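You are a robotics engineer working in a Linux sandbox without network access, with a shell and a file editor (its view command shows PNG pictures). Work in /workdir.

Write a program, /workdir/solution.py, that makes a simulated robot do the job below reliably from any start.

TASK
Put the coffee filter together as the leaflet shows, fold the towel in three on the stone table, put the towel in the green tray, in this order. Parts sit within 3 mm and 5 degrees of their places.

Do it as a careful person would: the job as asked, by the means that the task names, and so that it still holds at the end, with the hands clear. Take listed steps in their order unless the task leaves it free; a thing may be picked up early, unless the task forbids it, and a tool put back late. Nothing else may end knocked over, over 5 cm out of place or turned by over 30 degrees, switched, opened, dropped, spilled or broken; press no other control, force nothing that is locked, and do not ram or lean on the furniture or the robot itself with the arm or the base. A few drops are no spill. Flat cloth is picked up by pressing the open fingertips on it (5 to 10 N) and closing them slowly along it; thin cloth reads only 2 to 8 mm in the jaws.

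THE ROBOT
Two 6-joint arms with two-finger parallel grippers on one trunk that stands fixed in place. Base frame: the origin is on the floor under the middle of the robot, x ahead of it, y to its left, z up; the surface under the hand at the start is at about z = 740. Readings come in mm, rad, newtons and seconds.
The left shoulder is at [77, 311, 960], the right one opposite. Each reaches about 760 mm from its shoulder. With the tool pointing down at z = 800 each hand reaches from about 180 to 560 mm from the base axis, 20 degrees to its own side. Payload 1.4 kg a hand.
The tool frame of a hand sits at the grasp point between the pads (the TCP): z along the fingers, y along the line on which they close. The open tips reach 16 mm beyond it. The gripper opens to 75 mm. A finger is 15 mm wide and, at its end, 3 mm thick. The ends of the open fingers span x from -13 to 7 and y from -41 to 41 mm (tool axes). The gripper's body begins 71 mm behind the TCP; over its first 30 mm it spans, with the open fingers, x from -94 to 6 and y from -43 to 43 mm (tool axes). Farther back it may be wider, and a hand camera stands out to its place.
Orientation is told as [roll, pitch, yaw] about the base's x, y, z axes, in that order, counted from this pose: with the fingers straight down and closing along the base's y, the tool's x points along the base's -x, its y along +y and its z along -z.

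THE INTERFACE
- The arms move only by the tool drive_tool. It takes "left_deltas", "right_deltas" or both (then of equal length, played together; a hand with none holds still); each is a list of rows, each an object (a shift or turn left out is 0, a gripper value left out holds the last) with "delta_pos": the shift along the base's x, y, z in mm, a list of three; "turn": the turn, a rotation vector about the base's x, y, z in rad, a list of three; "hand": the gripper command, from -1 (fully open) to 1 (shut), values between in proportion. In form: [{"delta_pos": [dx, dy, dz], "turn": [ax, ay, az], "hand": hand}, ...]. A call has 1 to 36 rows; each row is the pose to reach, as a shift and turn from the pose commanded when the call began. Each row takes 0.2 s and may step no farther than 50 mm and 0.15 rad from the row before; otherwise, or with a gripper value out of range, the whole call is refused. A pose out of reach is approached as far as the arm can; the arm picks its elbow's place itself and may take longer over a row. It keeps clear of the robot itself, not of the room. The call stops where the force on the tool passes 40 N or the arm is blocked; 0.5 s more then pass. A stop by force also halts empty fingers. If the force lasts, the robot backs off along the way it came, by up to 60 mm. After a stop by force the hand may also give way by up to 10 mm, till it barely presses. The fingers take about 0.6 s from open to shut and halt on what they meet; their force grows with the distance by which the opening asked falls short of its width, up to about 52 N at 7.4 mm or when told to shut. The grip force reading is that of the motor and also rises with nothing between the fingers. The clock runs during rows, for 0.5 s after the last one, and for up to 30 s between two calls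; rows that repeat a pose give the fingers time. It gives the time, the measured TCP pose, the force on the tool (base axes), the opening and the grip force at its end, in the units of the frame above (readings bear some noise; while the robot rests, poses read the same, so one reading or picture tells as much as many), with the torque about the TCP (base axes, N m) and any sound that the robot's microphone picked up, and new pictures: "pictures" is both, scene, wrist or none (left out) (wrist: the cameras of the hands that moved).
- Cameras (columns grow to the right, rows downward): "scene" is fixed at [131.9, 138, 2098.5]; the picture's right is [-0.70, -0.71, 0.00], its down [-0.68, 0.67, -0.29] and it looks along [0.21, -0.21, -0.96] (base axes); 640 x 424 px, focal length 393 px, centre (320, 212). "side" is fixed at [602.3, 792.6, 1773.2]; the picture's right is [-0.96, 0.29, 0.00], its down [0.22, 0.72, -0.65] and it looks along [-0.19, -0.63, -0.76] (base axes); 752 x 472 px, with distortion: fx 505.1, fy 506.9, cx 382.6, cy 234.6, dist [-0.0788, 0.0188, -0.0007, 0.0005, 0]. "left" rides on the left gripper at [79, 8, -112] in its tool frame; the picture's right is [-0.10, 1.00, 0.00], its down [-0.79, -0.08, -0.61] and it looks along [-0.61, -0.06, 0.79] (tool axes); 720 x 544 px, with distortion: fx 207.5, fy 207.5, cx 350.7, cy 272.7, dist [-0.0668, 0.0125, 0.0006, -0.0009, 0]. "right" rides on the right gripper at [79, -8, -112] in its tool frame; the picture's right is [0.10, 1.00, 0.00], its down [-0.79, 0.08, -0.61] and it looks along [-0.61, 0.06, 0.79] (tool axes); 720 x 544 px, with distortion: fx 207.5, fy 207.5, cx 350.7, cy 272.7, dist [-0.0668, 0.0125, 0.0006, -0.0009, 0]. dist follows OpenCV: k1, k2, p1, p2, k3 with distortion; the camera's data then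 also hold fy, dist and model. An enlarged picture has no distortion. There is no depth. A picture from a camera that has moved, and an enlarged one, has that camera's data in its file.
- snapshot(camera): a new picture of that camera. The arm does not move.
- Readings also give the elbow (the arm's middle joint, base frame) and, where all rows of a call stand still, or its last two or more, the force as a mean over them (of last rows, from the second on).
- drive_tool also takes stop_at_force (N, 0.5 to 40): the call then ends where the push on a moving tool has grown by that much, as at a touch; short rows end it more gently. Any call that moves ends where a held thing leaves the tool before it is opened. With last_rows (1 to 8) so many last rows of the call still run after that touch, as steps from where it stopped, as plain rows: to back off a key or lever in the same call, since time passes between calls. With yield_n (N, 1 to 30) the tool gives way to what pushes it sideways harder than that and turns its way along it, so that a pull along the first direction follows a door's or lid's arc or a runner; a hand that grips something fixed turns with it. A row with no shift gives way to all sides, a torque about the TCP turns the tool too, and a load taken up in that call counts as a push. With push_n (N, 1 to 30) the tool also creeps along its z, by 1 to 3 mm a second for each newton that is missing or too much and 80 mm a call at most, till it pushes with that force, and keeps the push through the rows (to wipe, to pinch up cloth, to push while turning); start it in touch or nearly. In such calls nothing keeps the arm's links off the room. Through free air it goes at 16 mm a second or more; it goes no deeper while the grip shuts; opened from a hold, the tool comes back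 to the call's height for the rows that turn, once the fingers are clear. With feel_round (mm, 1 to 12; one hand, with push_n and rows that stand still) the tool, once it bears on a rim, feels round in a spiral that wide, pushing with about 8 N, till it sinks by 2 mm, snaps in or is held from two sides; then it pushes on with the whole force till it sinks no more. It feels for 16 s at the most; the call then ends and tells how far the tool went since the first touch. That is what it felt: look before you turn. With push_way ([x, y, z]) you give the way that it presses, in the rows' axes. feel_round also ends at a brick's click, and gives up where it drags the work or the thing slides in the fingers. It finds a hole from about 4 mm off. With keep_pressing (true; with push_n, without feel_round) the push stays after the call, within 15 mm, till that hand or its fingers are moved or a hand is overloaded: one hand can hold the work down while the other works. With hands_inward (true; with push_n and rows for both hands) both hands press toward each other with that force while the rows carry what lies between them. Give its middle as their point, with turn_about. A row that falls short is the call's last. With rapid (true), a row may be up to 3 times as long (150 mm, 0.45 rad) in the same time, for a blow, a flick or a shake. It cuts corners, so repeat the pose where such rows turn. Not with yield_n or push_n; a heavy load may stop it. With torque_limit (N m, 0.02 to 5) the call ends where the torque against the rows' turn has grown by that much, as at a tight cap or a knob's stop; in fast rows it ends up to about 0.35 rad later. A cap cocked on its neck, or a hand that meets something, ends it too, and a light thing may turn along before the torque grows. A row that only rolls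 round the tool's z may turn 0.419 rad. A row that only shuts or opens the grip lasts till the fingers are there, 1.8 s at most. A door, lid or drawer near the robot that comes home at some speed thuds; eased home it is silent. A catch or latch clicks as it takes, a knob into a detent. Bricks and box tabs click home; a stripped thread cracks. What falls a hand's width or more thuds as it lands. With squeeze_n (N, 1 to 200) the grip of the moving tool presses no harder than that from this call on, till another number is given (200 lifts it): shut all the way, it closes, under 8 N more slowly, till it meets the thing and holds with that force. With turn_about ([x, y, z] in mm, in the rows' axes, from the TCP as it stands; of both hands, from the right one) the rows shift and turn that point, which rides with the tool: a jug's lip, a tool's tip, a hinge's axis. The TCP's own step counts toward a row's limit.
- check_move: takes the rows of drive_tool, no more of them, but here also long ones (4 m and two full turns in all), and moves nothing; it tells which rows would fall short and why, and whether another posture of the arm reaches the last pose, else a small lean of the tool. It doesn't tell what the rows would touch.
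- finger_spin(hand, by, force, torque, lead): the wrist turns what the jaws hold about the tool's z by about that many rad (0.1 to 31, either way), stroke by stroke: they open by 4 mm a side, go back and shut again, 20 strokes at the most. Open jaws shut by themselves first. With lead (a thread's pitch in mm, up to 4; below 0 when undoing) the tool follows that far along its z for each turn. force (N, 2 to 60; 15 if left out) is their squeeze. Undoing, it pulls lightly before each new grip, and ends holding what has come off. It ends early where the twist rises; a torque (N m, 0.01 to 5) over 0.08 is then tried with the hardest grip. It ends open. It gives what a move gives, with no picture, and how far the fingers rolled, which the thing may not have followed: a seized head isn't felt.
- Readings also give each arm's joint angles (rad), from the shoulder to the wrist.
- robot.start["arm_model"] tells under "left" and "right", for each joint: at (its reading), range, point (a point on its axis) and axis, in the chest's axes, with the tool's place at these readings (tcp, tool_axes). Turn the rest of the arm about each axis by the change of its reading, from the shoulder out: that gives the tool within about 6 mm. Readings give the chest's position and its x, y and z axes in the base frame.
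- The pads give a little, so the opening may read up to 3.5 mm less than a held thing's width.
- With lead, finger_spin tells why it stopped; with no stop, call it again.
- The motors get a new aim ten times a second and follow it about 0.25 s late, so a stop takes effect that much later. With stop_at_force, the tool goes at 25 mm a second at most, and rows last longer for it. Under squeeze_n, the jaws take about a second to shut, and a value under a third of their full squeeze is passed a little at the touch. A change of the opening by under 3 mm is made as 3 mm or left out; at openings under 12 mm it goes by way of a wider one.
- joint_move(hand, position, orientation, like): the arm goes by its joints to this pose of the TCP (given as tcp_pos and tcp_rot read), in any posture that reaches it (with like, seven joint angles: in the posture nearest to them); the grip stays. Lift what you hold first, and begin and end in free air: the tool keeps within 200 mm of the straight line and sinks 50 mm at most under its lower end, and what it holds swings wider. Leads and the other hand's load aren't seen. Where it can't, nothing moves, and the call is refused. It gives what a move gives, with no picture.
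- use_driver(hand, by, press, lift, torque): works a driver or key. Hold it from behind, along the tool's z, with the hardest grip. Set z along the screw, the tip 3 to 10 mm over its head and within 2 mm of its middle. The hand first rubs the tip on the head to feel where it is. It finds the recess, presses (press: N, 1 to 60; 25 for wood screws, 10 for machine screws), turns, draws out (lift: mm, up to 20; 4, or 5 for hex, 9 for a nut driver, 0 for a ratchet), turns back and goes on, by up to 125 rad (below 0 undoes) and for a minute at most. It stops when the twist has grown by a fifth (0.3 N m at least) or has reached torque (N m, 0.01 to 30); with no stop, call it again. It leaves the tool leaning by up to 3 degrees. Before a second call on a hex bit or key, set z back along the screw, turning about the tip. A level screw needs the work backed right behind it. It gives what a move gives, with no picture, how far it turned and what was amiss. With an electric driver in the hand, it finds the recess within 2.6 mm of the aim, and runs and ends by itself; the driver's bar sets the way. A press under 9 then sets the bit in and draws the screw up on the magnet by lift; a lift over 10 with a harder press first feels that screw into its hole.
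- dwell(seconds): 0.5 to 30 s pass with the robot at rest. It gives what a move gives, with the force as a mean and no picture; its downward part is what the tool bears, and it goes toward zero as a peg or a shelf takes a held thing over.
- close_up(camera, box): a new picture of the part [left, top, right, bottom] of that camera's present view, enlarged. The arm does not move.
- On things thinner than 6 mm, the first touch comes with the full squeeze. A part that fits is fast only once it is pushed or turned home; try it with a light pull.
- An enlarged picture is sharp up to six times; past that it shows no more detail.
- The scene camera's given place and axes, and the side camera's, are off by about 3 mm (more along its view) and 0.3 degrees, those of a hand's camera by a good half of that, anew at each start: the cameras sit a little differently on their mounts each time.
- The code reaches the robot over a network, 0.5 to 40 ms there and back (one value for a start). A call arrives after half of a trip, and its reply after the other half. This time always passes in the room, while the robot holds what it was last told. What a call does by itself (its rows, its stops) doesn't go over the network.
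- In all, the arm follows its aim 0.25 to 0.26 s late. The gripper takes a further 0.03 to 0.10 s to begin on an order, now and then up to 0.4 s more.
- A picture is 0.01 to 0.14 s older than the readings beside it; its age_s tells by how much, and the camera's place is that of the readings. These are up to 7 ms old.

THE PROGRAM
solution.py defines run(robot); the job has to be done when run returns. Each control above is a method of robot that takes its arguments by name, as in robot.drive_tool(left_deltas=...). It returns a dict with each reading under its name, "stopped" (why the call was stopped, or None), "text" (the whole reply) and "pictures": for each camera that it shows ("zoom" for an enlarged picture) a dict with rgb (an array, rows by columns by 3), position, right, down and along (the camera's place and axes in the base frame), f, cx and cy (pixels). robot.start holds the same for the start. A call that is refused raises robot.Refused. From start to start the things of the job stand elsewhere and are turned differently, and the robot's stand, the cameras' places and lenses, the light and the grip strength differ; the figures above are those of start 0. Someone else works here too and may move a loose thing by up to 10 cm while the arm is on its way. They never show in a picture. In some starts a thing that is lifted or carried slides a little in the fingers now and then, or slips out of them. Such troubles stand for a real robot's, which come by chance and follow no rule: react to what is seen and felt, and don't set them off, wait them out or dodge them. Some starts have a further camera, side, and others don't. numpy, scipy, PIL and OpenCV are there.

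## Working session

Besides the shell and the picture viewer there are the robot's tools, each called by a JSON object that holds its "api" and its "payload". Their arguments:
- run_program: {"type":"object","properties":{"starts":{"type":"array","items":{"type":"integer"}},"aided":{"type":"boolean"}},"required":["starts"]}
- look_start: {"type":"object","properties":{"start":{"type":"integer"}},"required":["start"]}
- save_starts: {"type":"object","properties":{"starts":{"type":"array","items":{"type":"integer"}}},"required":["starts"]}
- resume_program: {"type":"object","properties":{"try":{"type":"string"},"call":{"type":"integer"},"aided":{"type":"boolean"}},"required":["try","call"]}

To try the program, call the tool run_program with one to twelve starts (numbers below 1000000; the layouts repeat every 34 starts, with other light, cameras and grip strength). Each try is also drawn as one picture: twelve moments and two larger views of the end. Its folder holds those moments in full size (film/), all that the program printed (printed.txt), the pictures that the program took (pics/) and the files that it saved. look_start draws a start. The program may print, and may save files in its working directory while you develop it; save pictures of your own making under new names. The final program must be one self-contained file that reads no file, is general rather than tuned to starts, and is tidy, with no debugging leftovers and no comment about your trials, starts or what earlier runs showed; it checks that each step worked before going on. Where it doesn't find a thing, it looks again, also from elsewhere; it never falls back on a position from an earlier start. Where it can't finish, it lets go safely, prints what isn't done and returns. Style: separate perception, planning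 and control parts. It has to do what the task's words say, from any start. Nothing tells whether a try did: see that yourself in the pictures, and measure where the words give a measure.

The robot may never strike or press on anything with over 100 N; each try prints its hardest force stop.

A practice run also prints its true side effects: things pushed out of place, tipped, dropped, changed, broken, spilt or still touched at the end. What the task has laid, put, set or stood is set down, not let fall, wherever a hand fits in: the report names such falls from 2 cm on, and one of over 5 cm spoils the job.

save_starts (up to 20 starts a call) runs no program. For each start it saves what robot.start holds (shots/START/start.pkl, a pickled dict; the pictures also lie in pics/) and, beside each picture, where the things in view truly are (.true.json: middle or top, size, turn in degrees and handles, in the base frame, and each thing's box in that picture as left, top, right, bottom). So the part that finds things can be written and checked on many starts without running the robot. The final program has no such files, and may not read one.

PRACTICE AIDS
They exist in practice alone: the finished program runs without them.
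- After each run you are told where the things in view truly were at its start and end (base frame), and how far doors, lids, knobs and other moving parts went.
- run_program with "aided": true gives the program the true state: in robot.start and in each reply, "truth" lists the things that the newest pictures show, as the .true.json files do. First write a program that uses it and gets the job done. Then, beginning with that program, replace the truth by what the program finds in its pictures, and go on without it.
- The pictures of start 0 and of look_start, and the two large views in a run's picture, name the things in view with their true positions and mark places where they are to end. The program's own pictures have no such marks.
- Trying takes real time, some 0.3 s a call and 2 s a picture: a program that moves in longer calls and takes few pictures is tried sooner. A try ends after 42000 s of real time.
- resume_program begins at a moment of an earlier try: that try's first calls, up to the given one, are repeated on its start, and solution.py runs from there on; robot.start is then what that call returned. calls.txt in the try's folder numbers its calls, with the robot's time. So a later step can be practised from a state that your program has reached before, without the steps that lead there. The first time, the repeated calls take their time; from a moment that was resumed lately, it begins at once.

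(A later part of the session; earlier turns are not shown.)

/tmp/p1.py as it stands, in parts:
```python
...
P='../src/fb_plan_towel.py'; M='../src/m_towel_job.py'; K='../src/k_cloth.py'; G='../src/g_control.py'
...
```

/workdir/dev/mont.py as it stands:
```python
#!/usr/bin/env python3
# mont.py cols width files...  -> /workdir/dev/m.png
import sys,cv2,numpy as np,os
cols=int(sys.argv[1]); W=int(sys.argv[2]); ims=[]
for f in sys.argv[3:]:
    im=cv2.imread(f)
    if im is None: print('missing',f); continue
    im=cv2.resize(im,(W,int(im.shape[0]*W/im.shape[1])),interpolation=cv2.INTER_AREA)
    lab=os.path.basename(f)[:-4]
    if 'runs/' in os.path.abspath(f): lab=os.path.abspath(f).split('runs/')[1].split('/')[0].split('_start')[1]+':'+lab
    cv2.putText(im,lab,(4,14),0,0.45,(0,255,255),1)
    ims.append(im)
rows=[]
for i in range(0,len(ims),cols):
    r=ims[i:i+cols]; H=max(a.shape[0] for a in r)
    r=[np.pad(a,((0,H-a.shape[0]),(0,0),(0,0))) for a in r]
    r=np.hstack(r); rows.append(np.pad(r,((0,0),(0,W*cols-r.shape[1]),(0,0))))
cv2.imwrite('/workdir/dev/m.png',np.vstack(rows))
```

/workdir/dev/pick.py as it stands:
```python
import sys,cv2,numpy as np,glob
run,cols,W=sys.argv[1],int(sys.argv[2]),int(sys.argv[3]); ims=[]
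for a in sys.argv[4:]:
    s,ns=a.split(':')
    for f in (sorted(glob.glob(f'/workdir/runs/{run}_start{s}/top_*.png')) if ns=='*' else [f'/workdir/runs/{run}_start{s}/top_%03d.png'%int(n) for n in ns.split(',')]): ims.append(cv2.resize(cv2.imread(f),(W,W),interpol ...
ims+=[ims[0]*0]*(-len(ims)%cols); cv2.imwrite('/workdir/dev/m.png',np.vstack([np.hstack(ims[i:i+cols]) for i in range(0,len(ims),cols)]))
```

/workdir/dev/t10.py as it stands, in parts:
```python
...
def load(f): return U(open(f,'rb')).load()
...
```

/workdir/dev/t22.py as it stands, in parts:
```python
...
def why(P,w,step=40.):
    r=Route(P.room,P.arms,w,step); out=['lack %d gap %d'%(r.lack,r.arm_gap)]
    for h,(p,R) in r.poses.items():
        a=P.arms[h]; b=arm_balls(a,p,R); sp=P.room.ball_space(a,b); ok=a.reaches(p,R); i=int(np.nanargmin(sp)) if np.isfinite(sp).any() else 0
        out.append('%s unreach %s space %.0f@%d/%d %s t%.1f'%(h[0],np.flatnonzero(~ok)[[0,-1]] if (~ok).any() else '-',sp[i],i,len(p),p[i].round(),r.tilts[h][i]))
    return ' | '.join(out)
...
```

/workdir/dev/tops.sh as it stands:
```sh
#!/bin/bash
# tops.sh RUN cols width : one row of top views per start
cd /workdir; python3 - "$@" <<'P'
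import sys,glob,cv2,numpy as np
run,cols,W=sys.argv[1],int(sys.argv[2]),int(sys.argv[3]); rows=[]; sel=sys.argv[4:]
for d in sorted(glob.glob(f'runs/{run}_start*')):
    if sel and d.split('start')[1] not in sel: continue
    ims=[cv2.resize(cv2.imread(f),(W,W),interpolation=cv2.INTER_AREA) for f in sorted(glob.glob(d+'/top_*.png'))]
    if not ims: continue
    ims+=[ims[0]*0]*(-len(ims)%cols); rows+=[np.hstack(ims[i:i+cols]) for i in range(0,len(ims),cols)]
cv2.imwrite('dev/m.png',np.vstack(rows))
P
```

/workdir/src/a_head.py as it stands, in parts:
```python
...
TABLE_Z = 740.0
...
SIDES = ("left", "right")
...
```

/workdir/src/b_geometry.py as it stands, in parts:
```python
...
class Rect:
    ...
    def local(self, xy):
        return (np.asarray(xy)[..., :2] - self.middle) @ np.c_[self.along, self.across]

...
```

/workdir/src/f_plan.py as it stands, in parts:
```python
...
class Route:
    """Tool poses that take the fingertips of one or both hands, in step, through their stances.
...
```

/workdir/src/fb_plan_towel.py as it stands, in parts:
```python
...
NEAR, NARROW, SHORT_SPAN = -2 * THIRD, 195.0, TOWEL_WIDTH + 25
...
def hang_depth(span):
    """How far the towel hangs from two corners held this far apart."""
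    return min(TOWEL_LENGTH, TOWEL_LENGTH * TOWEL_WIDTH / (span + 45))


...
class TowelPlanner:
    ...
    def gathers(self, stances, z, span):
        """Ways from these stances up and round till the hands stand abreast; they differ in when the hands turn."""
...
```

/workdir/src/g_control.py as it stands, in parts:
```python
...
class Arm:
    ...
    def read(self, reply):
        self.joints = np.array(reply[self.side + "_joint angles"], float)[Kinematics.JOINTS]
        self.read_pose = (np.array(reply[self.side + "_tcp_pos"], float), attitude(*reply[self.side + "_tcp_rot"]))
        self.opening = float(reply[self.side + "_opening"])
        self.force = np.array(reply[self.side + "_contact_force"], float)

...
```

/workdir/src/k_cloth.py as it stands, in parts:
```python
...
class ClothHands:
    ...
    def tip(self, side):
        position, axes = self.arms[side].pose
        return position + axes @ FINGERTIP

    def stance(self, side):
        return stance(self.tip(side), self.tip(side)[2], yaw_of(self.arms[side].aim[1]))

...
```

View /workdir/dev/m.png

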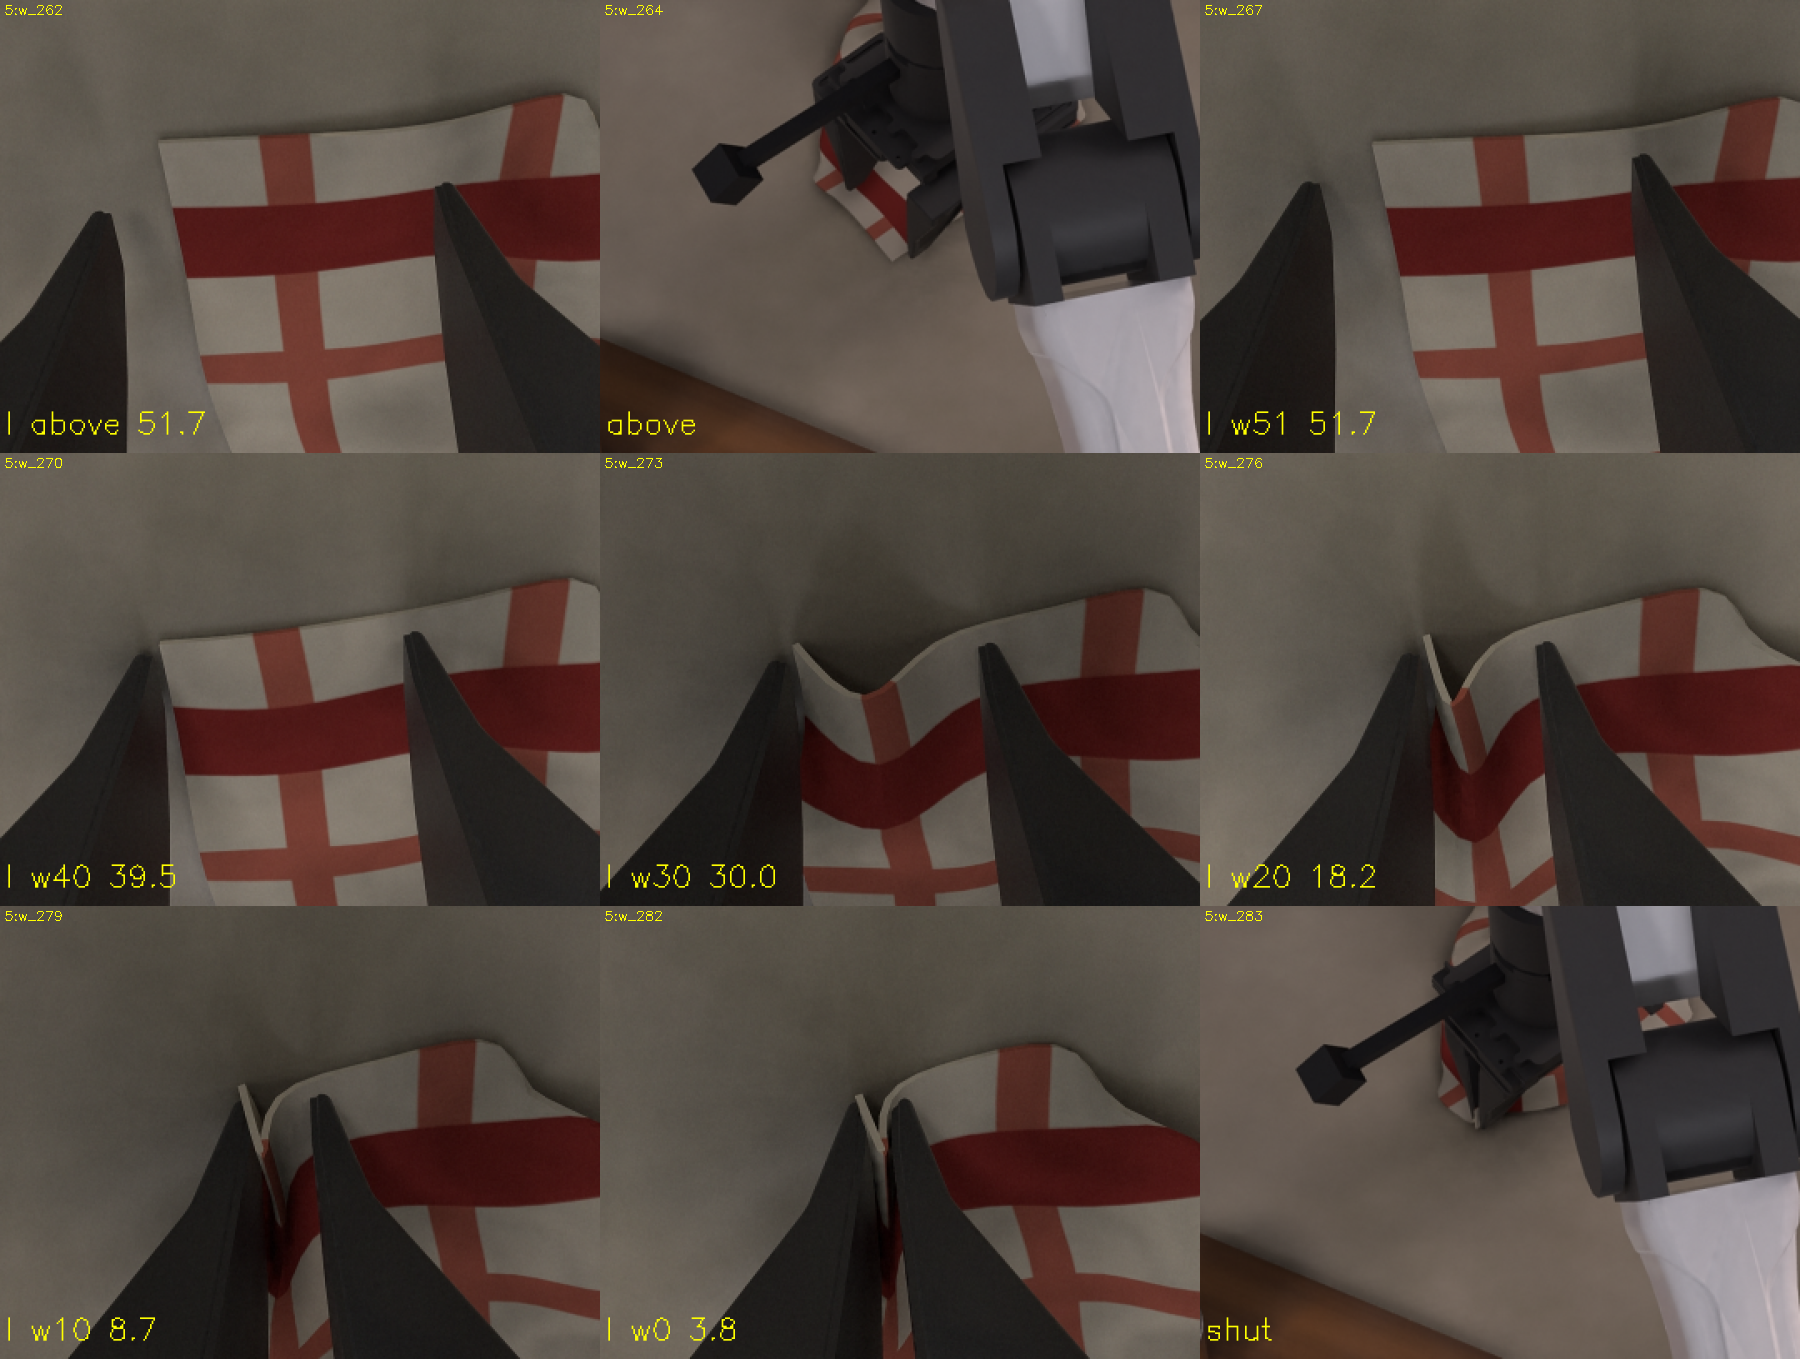

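```bash
cd /workdir; cd dev; cat t22.py t10.py | cut -c1-250; ls ../runs/029_*/trouble*
```

```text
from t10 import *
def why(P,w,step=40.):
    r=Route(P.room,P.arms,w,step); out=['lack %d gap %d'%(r.lack,r.arm_gap)]
    for h,(p,R) in r.poses.items():
        a=P.arms[h]; b=arm_balls(a,p,R); sp=P.room.ball_space(a,b); ok=a.reaches(p,R); i=int(np.nanargmin(sp)) if np.isfinite(sp).any() else 0
        out.append('%s unreach %s space %.0f@%d/%d %s t%.1f'%(h[0],np.flatnonzero(~ok)[[0,-1]] if (~ok).any() else '-',sp[i],i,len(p),p[i].round(),r.tilts[h][i]))
    return ' | '.join(out)
if __name__=='__main__':
  for f in sorted(glob.glob('../runs/028_start*/trouble_*.pkl')):
    J=load(f); P=J.planner; H=J.hands; n=f[-7:-4]; tr=[l for l in open(os.path.dirname(f)+'/log.txt') if l.startswith('TROUBLE #%d '%int(n))][0].split()[-1]
    print(f[12:],tr[-28:],int(J.span),{h:np.r_[P.lane.local(H.tip(h)),H.tip(h)[2]-740,H.stance(h)[3]].round(1).tolist() for h in SIDES},'lane',P.lane.middle.round())
    if 'stretch' in tr: print('   ',why(P,next(P.gathers({h:H.stance(h) for h in SIDES},TABLE_Z+hang_depth(J.span)+25,max(J.span-20,NARROW)))))
    elif 'technique' in tr: print('   ',why(P,list(P.lays(J.span))[-13]))
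from S import *
import glob,pickle,sys,types
import S
sys.modules.setdefault('solution',S)
class U(pickle.Unpickler):
    def find_class(s,m,n):
        return getattr(S,n) if hasattr(S,n) and not m.startswith('numpy') else super().find_class(m,n)
def load(f): return U(open(f,'rb')).load()
if __name__=='__main__':
  for f in sorted(glob.glob('../runs/019_start*/p_*.pkl')):
    view,tc,rec,T,off,pose=load(f)
    print(f[8:],'tilt %.2f'%np.arccos(-pose[1][2,2]),[(p.kind.name,a[0],round(p.seen,2),np.round((p.centre-pose[0])@pose[1]).tolist()) for g,a,p in rec if a[0]<10])
../runs/029_start12/trouble_430.pkl
../runs/029_start13/trouble_350.pkl
../runs/029_start16/trouble_495.pkl
../runs/029_start2/trouble_491.pkl
../runs/029_start4/trouble_259.pkl
../runs/029_start4/trouble_367.pkl
../runs/029_start6/trouble_397.pkl
../runs/029_start6/trouble_437.pkl
../runs/029_start7/trouble_264.pkl
../runs/029_start7/trouble_270.pkl
../runs/029_start7/trouble_274.pkl
../runs/029_start7/trouble_278.pkl
../runs/029_start7/trouble_282.pkl
../runs/029_start7/trouble_286.pkl
../runs/029_start7/trouble_290.pkl
../runs/029_start7/trouble_294.pkl
../runs/029_start8/trouble_340.pkl
../runs/029_start8/trouble_383.pkl
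```

```bash
cd /workdir/dev; cat > t25.py <<'E'
from t22 import *
for f in sorted(glob.glob('../runs/%s_start*/trouble_*.pkl'%sys.argv[1])):
    J=load(f); P=J.planner; H=J.hands; n=f[-7:-4]; L=open(os.path.dirname(f)+'/log.txt').read(); tr=[l for l in L.split('\n') if l.startswith('TROUBLE #%d '%int(n))][0].split()[-1]
    if 'stretch' not in tr: continue
    print(f[12:],int(J.span),{h:np.r_[P.lane.local(H.tip(h)),H.tip(h)[2]-740,H.stance(h)[3]].round(1).tolist() for h in SIDES},'lane',P.lane.middle.round())
    W=list(P.gathers({h:H.stance(h) for h in SIDES},TABLE_Z+hang_depth(J.span)+25,max(J.span-20,NARROW)))
    w=min(W,key=lambda w:Route(P.room,P.arms,w,40.).lack); print('   ',why(P,w))
E
python3 t25.py 029; cd ..; ls runs/029_start7/top*; grep -E "^#2(5[6-9]|6[0-9]) |^LOOK|^PINCH|^HANG" runs/029_start7/log.txt | cut -c1-170
```

```text
start12/trouble_430.pkl 195 {'left': [-249.4, 192.2, 41.6, -0.0], 'right': [-141.8, 56.6, 2.2, 0.9]} lane [492.  45.]
    lack 13 gap 3 | l unreach - space 18@0/15 [245. 247. 811.] t0.1 | r unreach - space 103@0/15 [350. 104. 792.] t0.1
start13/trouble_350.pkl 195 {'left': [-250.1, 199.1, 44.4, 0.0], 'right': [-160.3, 92.9, -1.1, 1.5]} lane [588.  34.]
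    lack 12 gap 4 | l unreach - space 81@0/20 [328. 225. 811.] t0.1 | r unreach - space 92@0/20 [425. 115. 788.] t0.4
start16/trouble_495.pkl 343 {'left': [-87.3, 34.8, 1.0, 0.4], 'right': [-237.2, -166.2, 170.2, 0.2]} lane [559. -91.]
    lack 8 gap 8 | l unreach - space 105@0/11 [466. -53. 790.] t0.3 | r unreach - space 76@0/11 [ 306. -244.  925.] t0.1
start2/trouble_491.pkl 195 {'left': [-260.5, 158.7, 43.5, -0.0], 'right': [-78.3, 93.2, 0.3, 0.8]} lane [548. -38.]
    lack 7 gap 9 | l unreach - space 43@0/15 [291. 123. 814.] t0.2 | r unreach - space 105@0/15 [468.  52. 790.] t0.3
start4/trouble_259.pkl 362 {'left': [-208.1, -62.5, 2.8, -0.1], 'right': [-195.1, -218.0, 195.3, 0.3]} lane [567.  -4.]
    lack 18 gap -1 | l unreach - space 93@0/16 [351. -54. 792.] t0.1 | r unreach - space 135@0/16 [ 355. -215.  947.] t0.1
start4/trouble_367.pkl 195 {'left': [-118.7, -109.1, 2.2, -0.9], 'right': [-252.8, -212.8, 38.6, -0.1]} lane [567.  -4.]
    lack 12 gap 4 | l unreach - space 100@0/15 [ 437. -100.  790.] t0.3 | r unreach - space 59@0/15 [ 298. -203.  811.] t0.1
start6/trouble_397.pkl 370 {'left': [-263.2, -26.2, 4.1, -0.1], 'right': [-278.4, -198.0, 199.4, 0.5]} lane [590.  12.]
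    lack 16 gap 0 | l unreach - space 66@0/16 [322.  -6. 793.] t0.1 | r unreach - space 103@0/16 [ 303. -181.  953.] t0.1
start6/trouble_437.pkl 349 {'left': [-203.4, -44.9, -0.1, 0.2], 'right': [-276.2, -196.0, 174.5, 0.5]} lane [590.  12.]
    lack 3 gap 13 | l unreach - space 103@0/16 [381. -27. 791.] t0.1 | r unreach - space 96@0/16 [ 304. -180.  930.] t0.1
start7/trouble_264.pkl 296 {'left': [-235.7, 139.0, 125.7, -0.2], 'right': [-234.0, -27.2, 3.3, 0.5]} lane [557. 112.]
    lack 18 gap -1 | l unreach - space 77@0/15 [311. 245. 879.] t0.1 | r unreach - space 75@0/15 [320.  75. 792.] t0.1
start8/trouble_340.pkl 195 {'left': [-113.4, -91.2, 4.6, -1.0], 'right': [-249.1, -178.8, 39.0, 0.0]} lane [577. -20.]
    lack 10 gap 6 | l unreach - space 89@0/15 [ 462. -106.  790.] t0.4 | r unreach - space 81@0/15 [ 327. -203.  811.] t0.1
start8/trouble_383.pkl 195 {'left': [-255.5, 215.9, 39.3, 0.0], 'right': [-115.1, 102.1, 0.8, 1.0]} lane [577. -20.]
    lack 4 gap 12 | l unreach - space 68@0/15 [312. 187. 811.] t0.1 | r unreach - space 105@0/15 [455.  72. 790.] t0.3
runs/029_start7/top_246.png
runs/029_start7/top_259.png
LOOK #246 surv0 [[-106, 10, 1], [-132, -90, 1], [-120, -92, 20], [-222, 56, 9]] [124, 104, 22, 180] 0.16 820.0 hems [] 
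PINCH #250 left tip V- b23 w62 op 3.0 tilt 0.09 err [-0.  -1.2  3.2]
HANG #254 est 376 true 348 {'left': (3, 54, 2.7)}
#257 t=272/488 r[10] [401.7, -5.6, 946.9] F[-2.3, -2.3, -1.6] op 75.1 
LOOK #259 one_0 [[-187, 38, 12], [-209, -52, 4], [-320, 58, 1], [-257, 181, 96]] [180, 93, 156, 167] 0.2 902.0 hems [] 
#261 t=276/507 r[10] [328.4, 56.2, 763.7] F[-0.3, -0.7, 1.5] op 50.0 
#262 t=277/510 r[1] [323.5, 61.0, 764.0] F[0.6, 0.1, -1.0] op 50.0 
#263 t=282/535 r[10] [322.4, 66.2, 759.5] F[-0.9, -1.2, 4.2] op 14.0 {'push_n': 7.0, 'push_way': [0, 0, -1], 'squeeze_n': 15.0} stopped in row 8 (right hand): the held th
#264 t=284/547 r[2] [321.7, 67.0, 758.9] F[0.9, 0.4, 8.4] op 4.6 {'push_n': 7.0, 'push_way': [0, 0, -1], 'squeeze_n': 15.0}
PINCH #264 right tip V- b38 w50 op 4.6 tilt 0.14 err [2.2 9.  3.3]
#265 t=285/556 l[2] [317.6, 238.8, 878.6] F[0.4, 0.4, -0.1] op 45.4 r[2] [318.9, 75.7, 760.2] F[-1.0, 2.5, 8.1] op 44.3 
#266 t=286/562 l[7] [316.3, 241.9, 903.8] F[-0.2, -0.3, -1.8] op 45.4 r[7] [323.0, 62.7, 771.8] F[-3.2, -3.6, 1.0] op 44.8  right hand out of reach, approached as far as 
#267 t=287/565 l[17] [315.2, 242.8, 910.0] F[0.4, -0.3, -1.3] op 45.4 r[17] [322.5, 61.4, 774.7] F[-2.9, -4.1, -0.2] op 44.8  right hand out of reach, approached as far a
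#268 t=288/568 l[15] [316.0, 242.7, 918.4] F[0.1, -0.5, -1.7] op 45.4 r[15] [321.6, 59.4, 777.4] F[0.1, 0.0, -1.7] op 44.8  right hand out of reach, approached as far as 
```

```bash
cd /workdir; grep -E "^#2(5[45]|6[6-8]) " runs/029_start7/log.txt | cut -c1-520;  python3 dev/mont.py 2 700 runs/029_start7/pics/$(ls runs/029_start7/pics | grep scene.png | tail -1) runs/029_start7/top_259.png; ls runs/029_start7/film
```

```text
#255 t=270/477 l[15] [312.5, 240.7, 878.9] F[2.6, -0.3, -2.0] op 2.7 
#266 t=286/562 l[7] [316.3, 241.9, 903.8] F[-0.2, -0.3, -1.8] op 45.4 r[7] [323.0, 62.7, 771.8] F[-3.2, -3.6, 1.0] op 44.8  right hand out of reach, approached as far as the arm can: row 3 (row 3: the arm would meet the other arm; short by 5.0 mm and 0.017 rad)
#267 t=287/565 l[17] [315.2, 242.8, 910.0] F[0.4, -0.3, -1.3] op 45.4 r[17] [322.5, 61.4, 774.7] F[-2.9, -4.1, -0.2] op 44.8  right hand out of reach, approached as far as the arm can: row 1 (row 1: the arm would meet the other arm; short by 24.0 mm and 0.0 rad)
#268 t=288/568 l[15] [316.0, 242.7, 918.4] F[0.1, -0.5, -1.7] op 45.4 r[15] [321.6, 59.4, 777.4] F[0.1, 0.0, -1.7] op 44.8  right hand out of reach, approached as far as the arm can: row 1 (row 1: the arm would meet the other arm; short by 38.0 mm and 0.0 rad)
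00_0s.png
01_20s.png
02_44s.png
03_75s.png
04_97s.png
05_120s.png
06_150s.png
07_186s.png
08_231s.png
09_289s.png
10_302s.png
11_312s.png
```

View /workdir/dev/m.png

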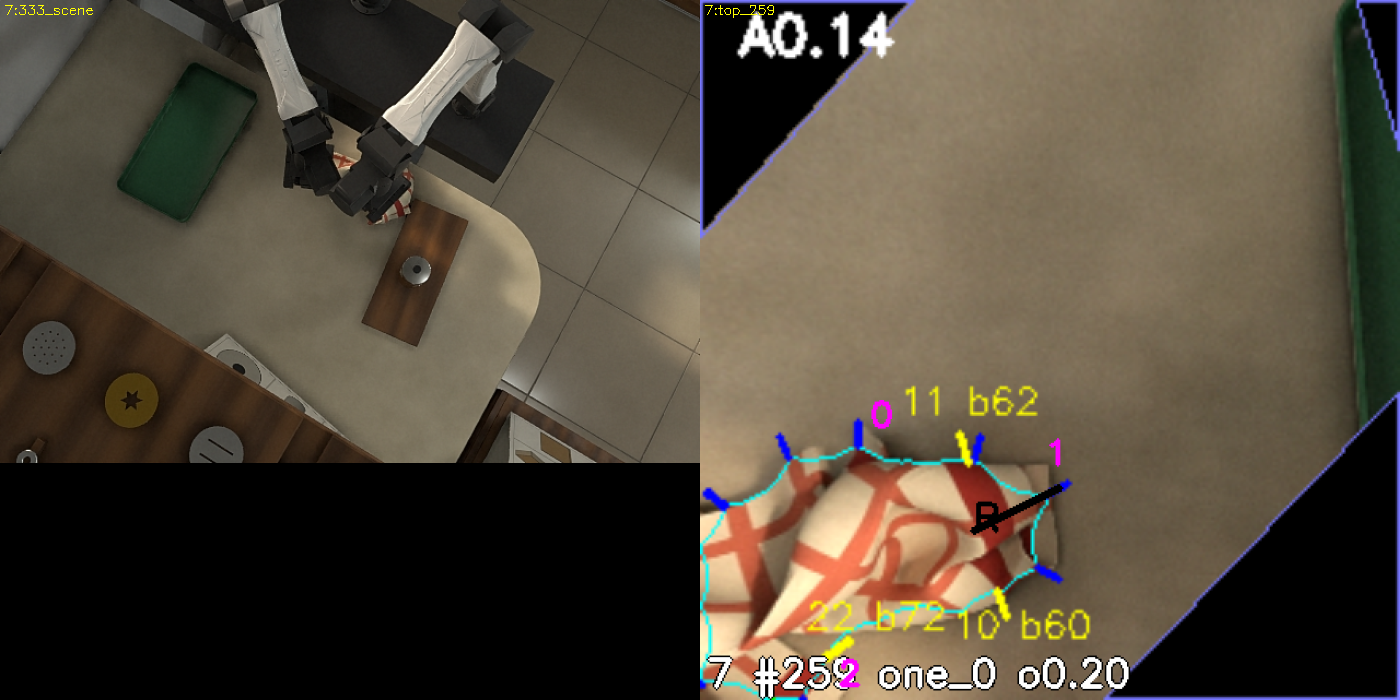

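```bash
cd /workdir; python3 dev/pick.py 029 4 441 0:316,331,342,355 15:369,377,389,401; grep -hE "^LOOK #(331|342|355)|^PINCH #3[45]" runs/029_start0/log.txt | cut -c1-200;  grep -hE "^LOOK #(377|389|401)|^PINCH #39" runs/029_start15/log.txt | cut -c1-200; grep -hE "^#33[4-8] " runs/029_start0/log.txt | cut -c1-200
```

```text
LOOK #331 surv1 [[-118, 129, 4], [-113, -138, 5], [12, -126, 1], [9, 142, 2]] [128, 268, 126, 269] 0.64 758.0 hems [(277, 268, 1, 87), (277, 270, 1, 2)] 
LOOK #342 surv2 [[-167, 119, 10], [-181, -138, 11], [-198, -134, 14], [-211, 102, 10]] [47, 258, 17, 237] 0.28 774.0 hems [] 
PINCH #346 right tip V- b55 w50 op 13.5 tilt 0.14 err [2.1 4.2 3.2]
LOOK #355 surv2 [[-12, -327, 12], [-255, -424, 5], [-201, -318, 7], [-46, -401, 5]] [82, 261, 118, 175] 0.27 783.0 hems [] 
LOOK #377 surv1 [[-246, 134, 1], [-207, -86, 2], [-32, -122, 1], [-77, 156, 1]] [170, 223, 179, 282] 0.63 773.0 hems [(283, 284, 1, 1), (292, 221, 1, 94)] 
LOOK #389 surv2 [[-241, 137, 7], [-210, -91, 2], [-241, -152, 18], [-284, 109, 12]] [51, 230, 69, 264] 0.26 770.0 hems [(291, 261, 1, 13)] 
PINCH #392 right tip V- b55 w50 op 12.9 tilt 0.14 err [2.2 9.2 3.1]
LOOK #401 surv2 [[5, -336, 5], [-210, -351, 10], [-277, -283, 20], [-18, -294, 22]] [50, 216, 96, 259] 0.26 782.0 hems [(278, 266, 3, 10)] 
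#334 t=408/921 l[10] [515.7, 24.0, 758.8] F[-4.4, 4.7, 8.1] op 3.9 r[10] [496.6, -154.1, 757.8] F[0.2, -1.4, 8.7] op 3.9 {'push_n': 7.0, 'push_way': [0, 0, -1], 'squeeze_n': 15.0}
#335 t=412/939 l[16] [291.1, 28.0, 761.7] F[-1.4, 2.7, 10.1] op 2.6 r[16] [290.7, -138.3, 767.3] F[-1.7, -0.7, 1.2] op 2.6 
#336 t=413/946 l[2] [288.3, 29.8, 762.0] F[-1.5, 4.9, 11.2] op 44.7 r[2] [290.3, -137.8, 766.9] F[1.1, 0.6, -0.5] op 44.7 
#337 t=414/953 l[6] [293.2, 24.3, 950.0] F[1.6, 0.1, -0.9] op 45.0 r[6] [297.6, -136.1, 951.8] F[0.5, 0.2, -0.7] op 44.7 
#338 t=417/956 l[9] [179.7, 337.5, 1032.7] F[-0.5, -0.4, -1.1] op 45.0 r[9] [181.2, -333.0, 1037.2] F[0.3, 1.2, -0.6] op 44.7 
```

View /workdir/dev/m.png

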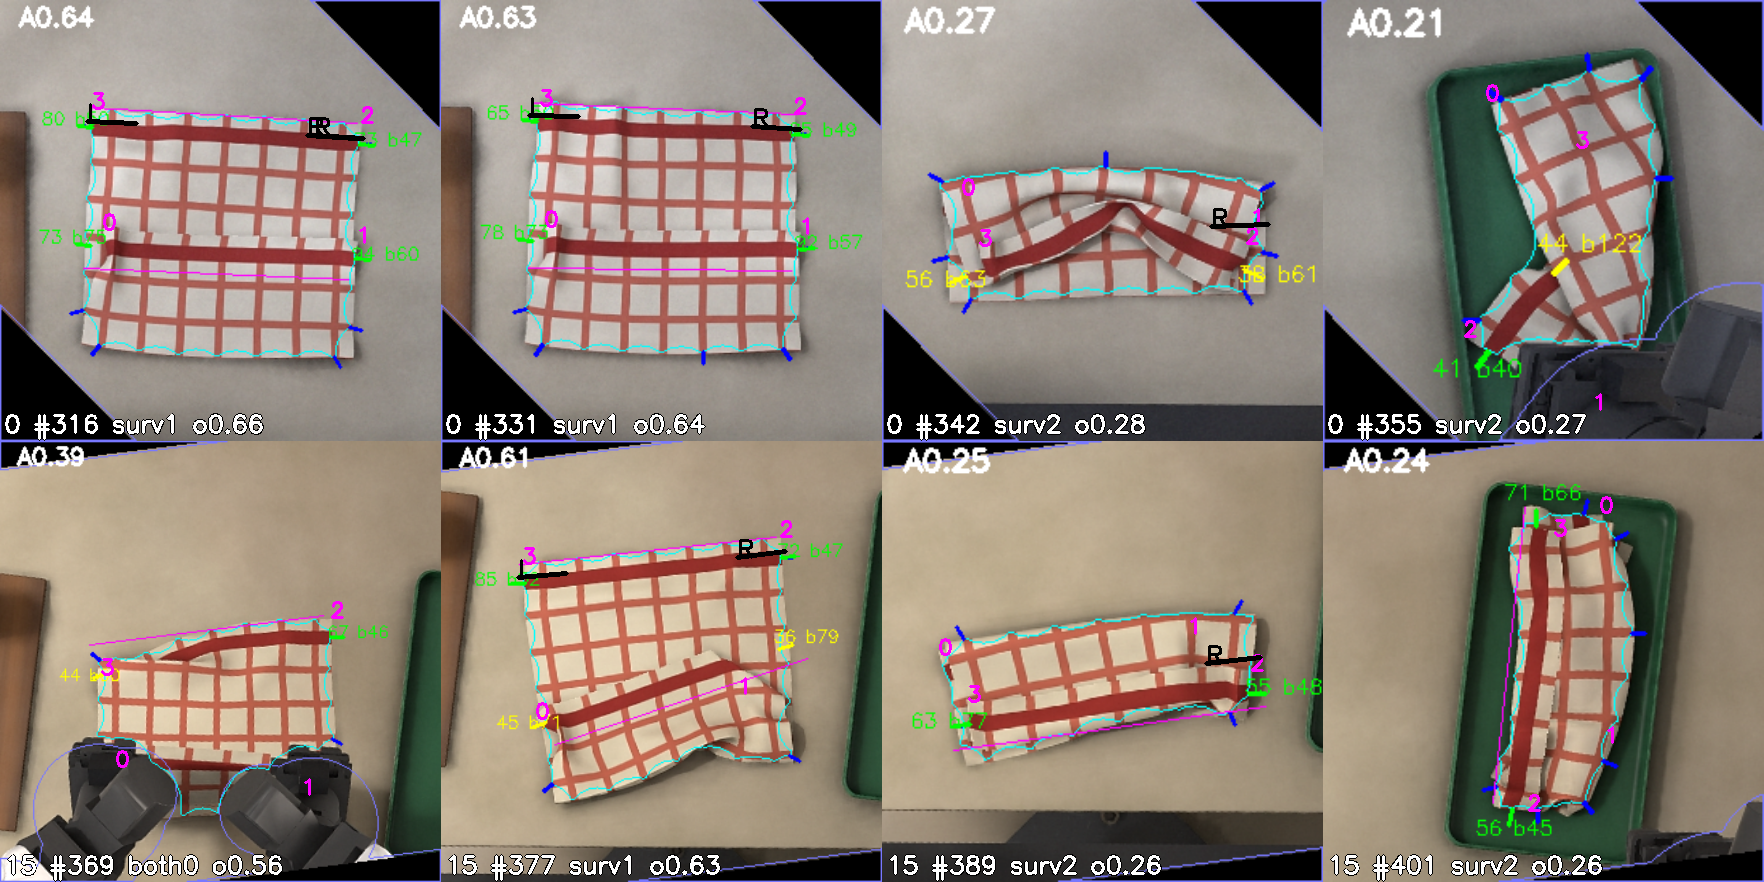

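```bash
cd /workdir
./dev/tops.sh 029 10 190 11 16 12 4 6
```

```text
(no output)
```

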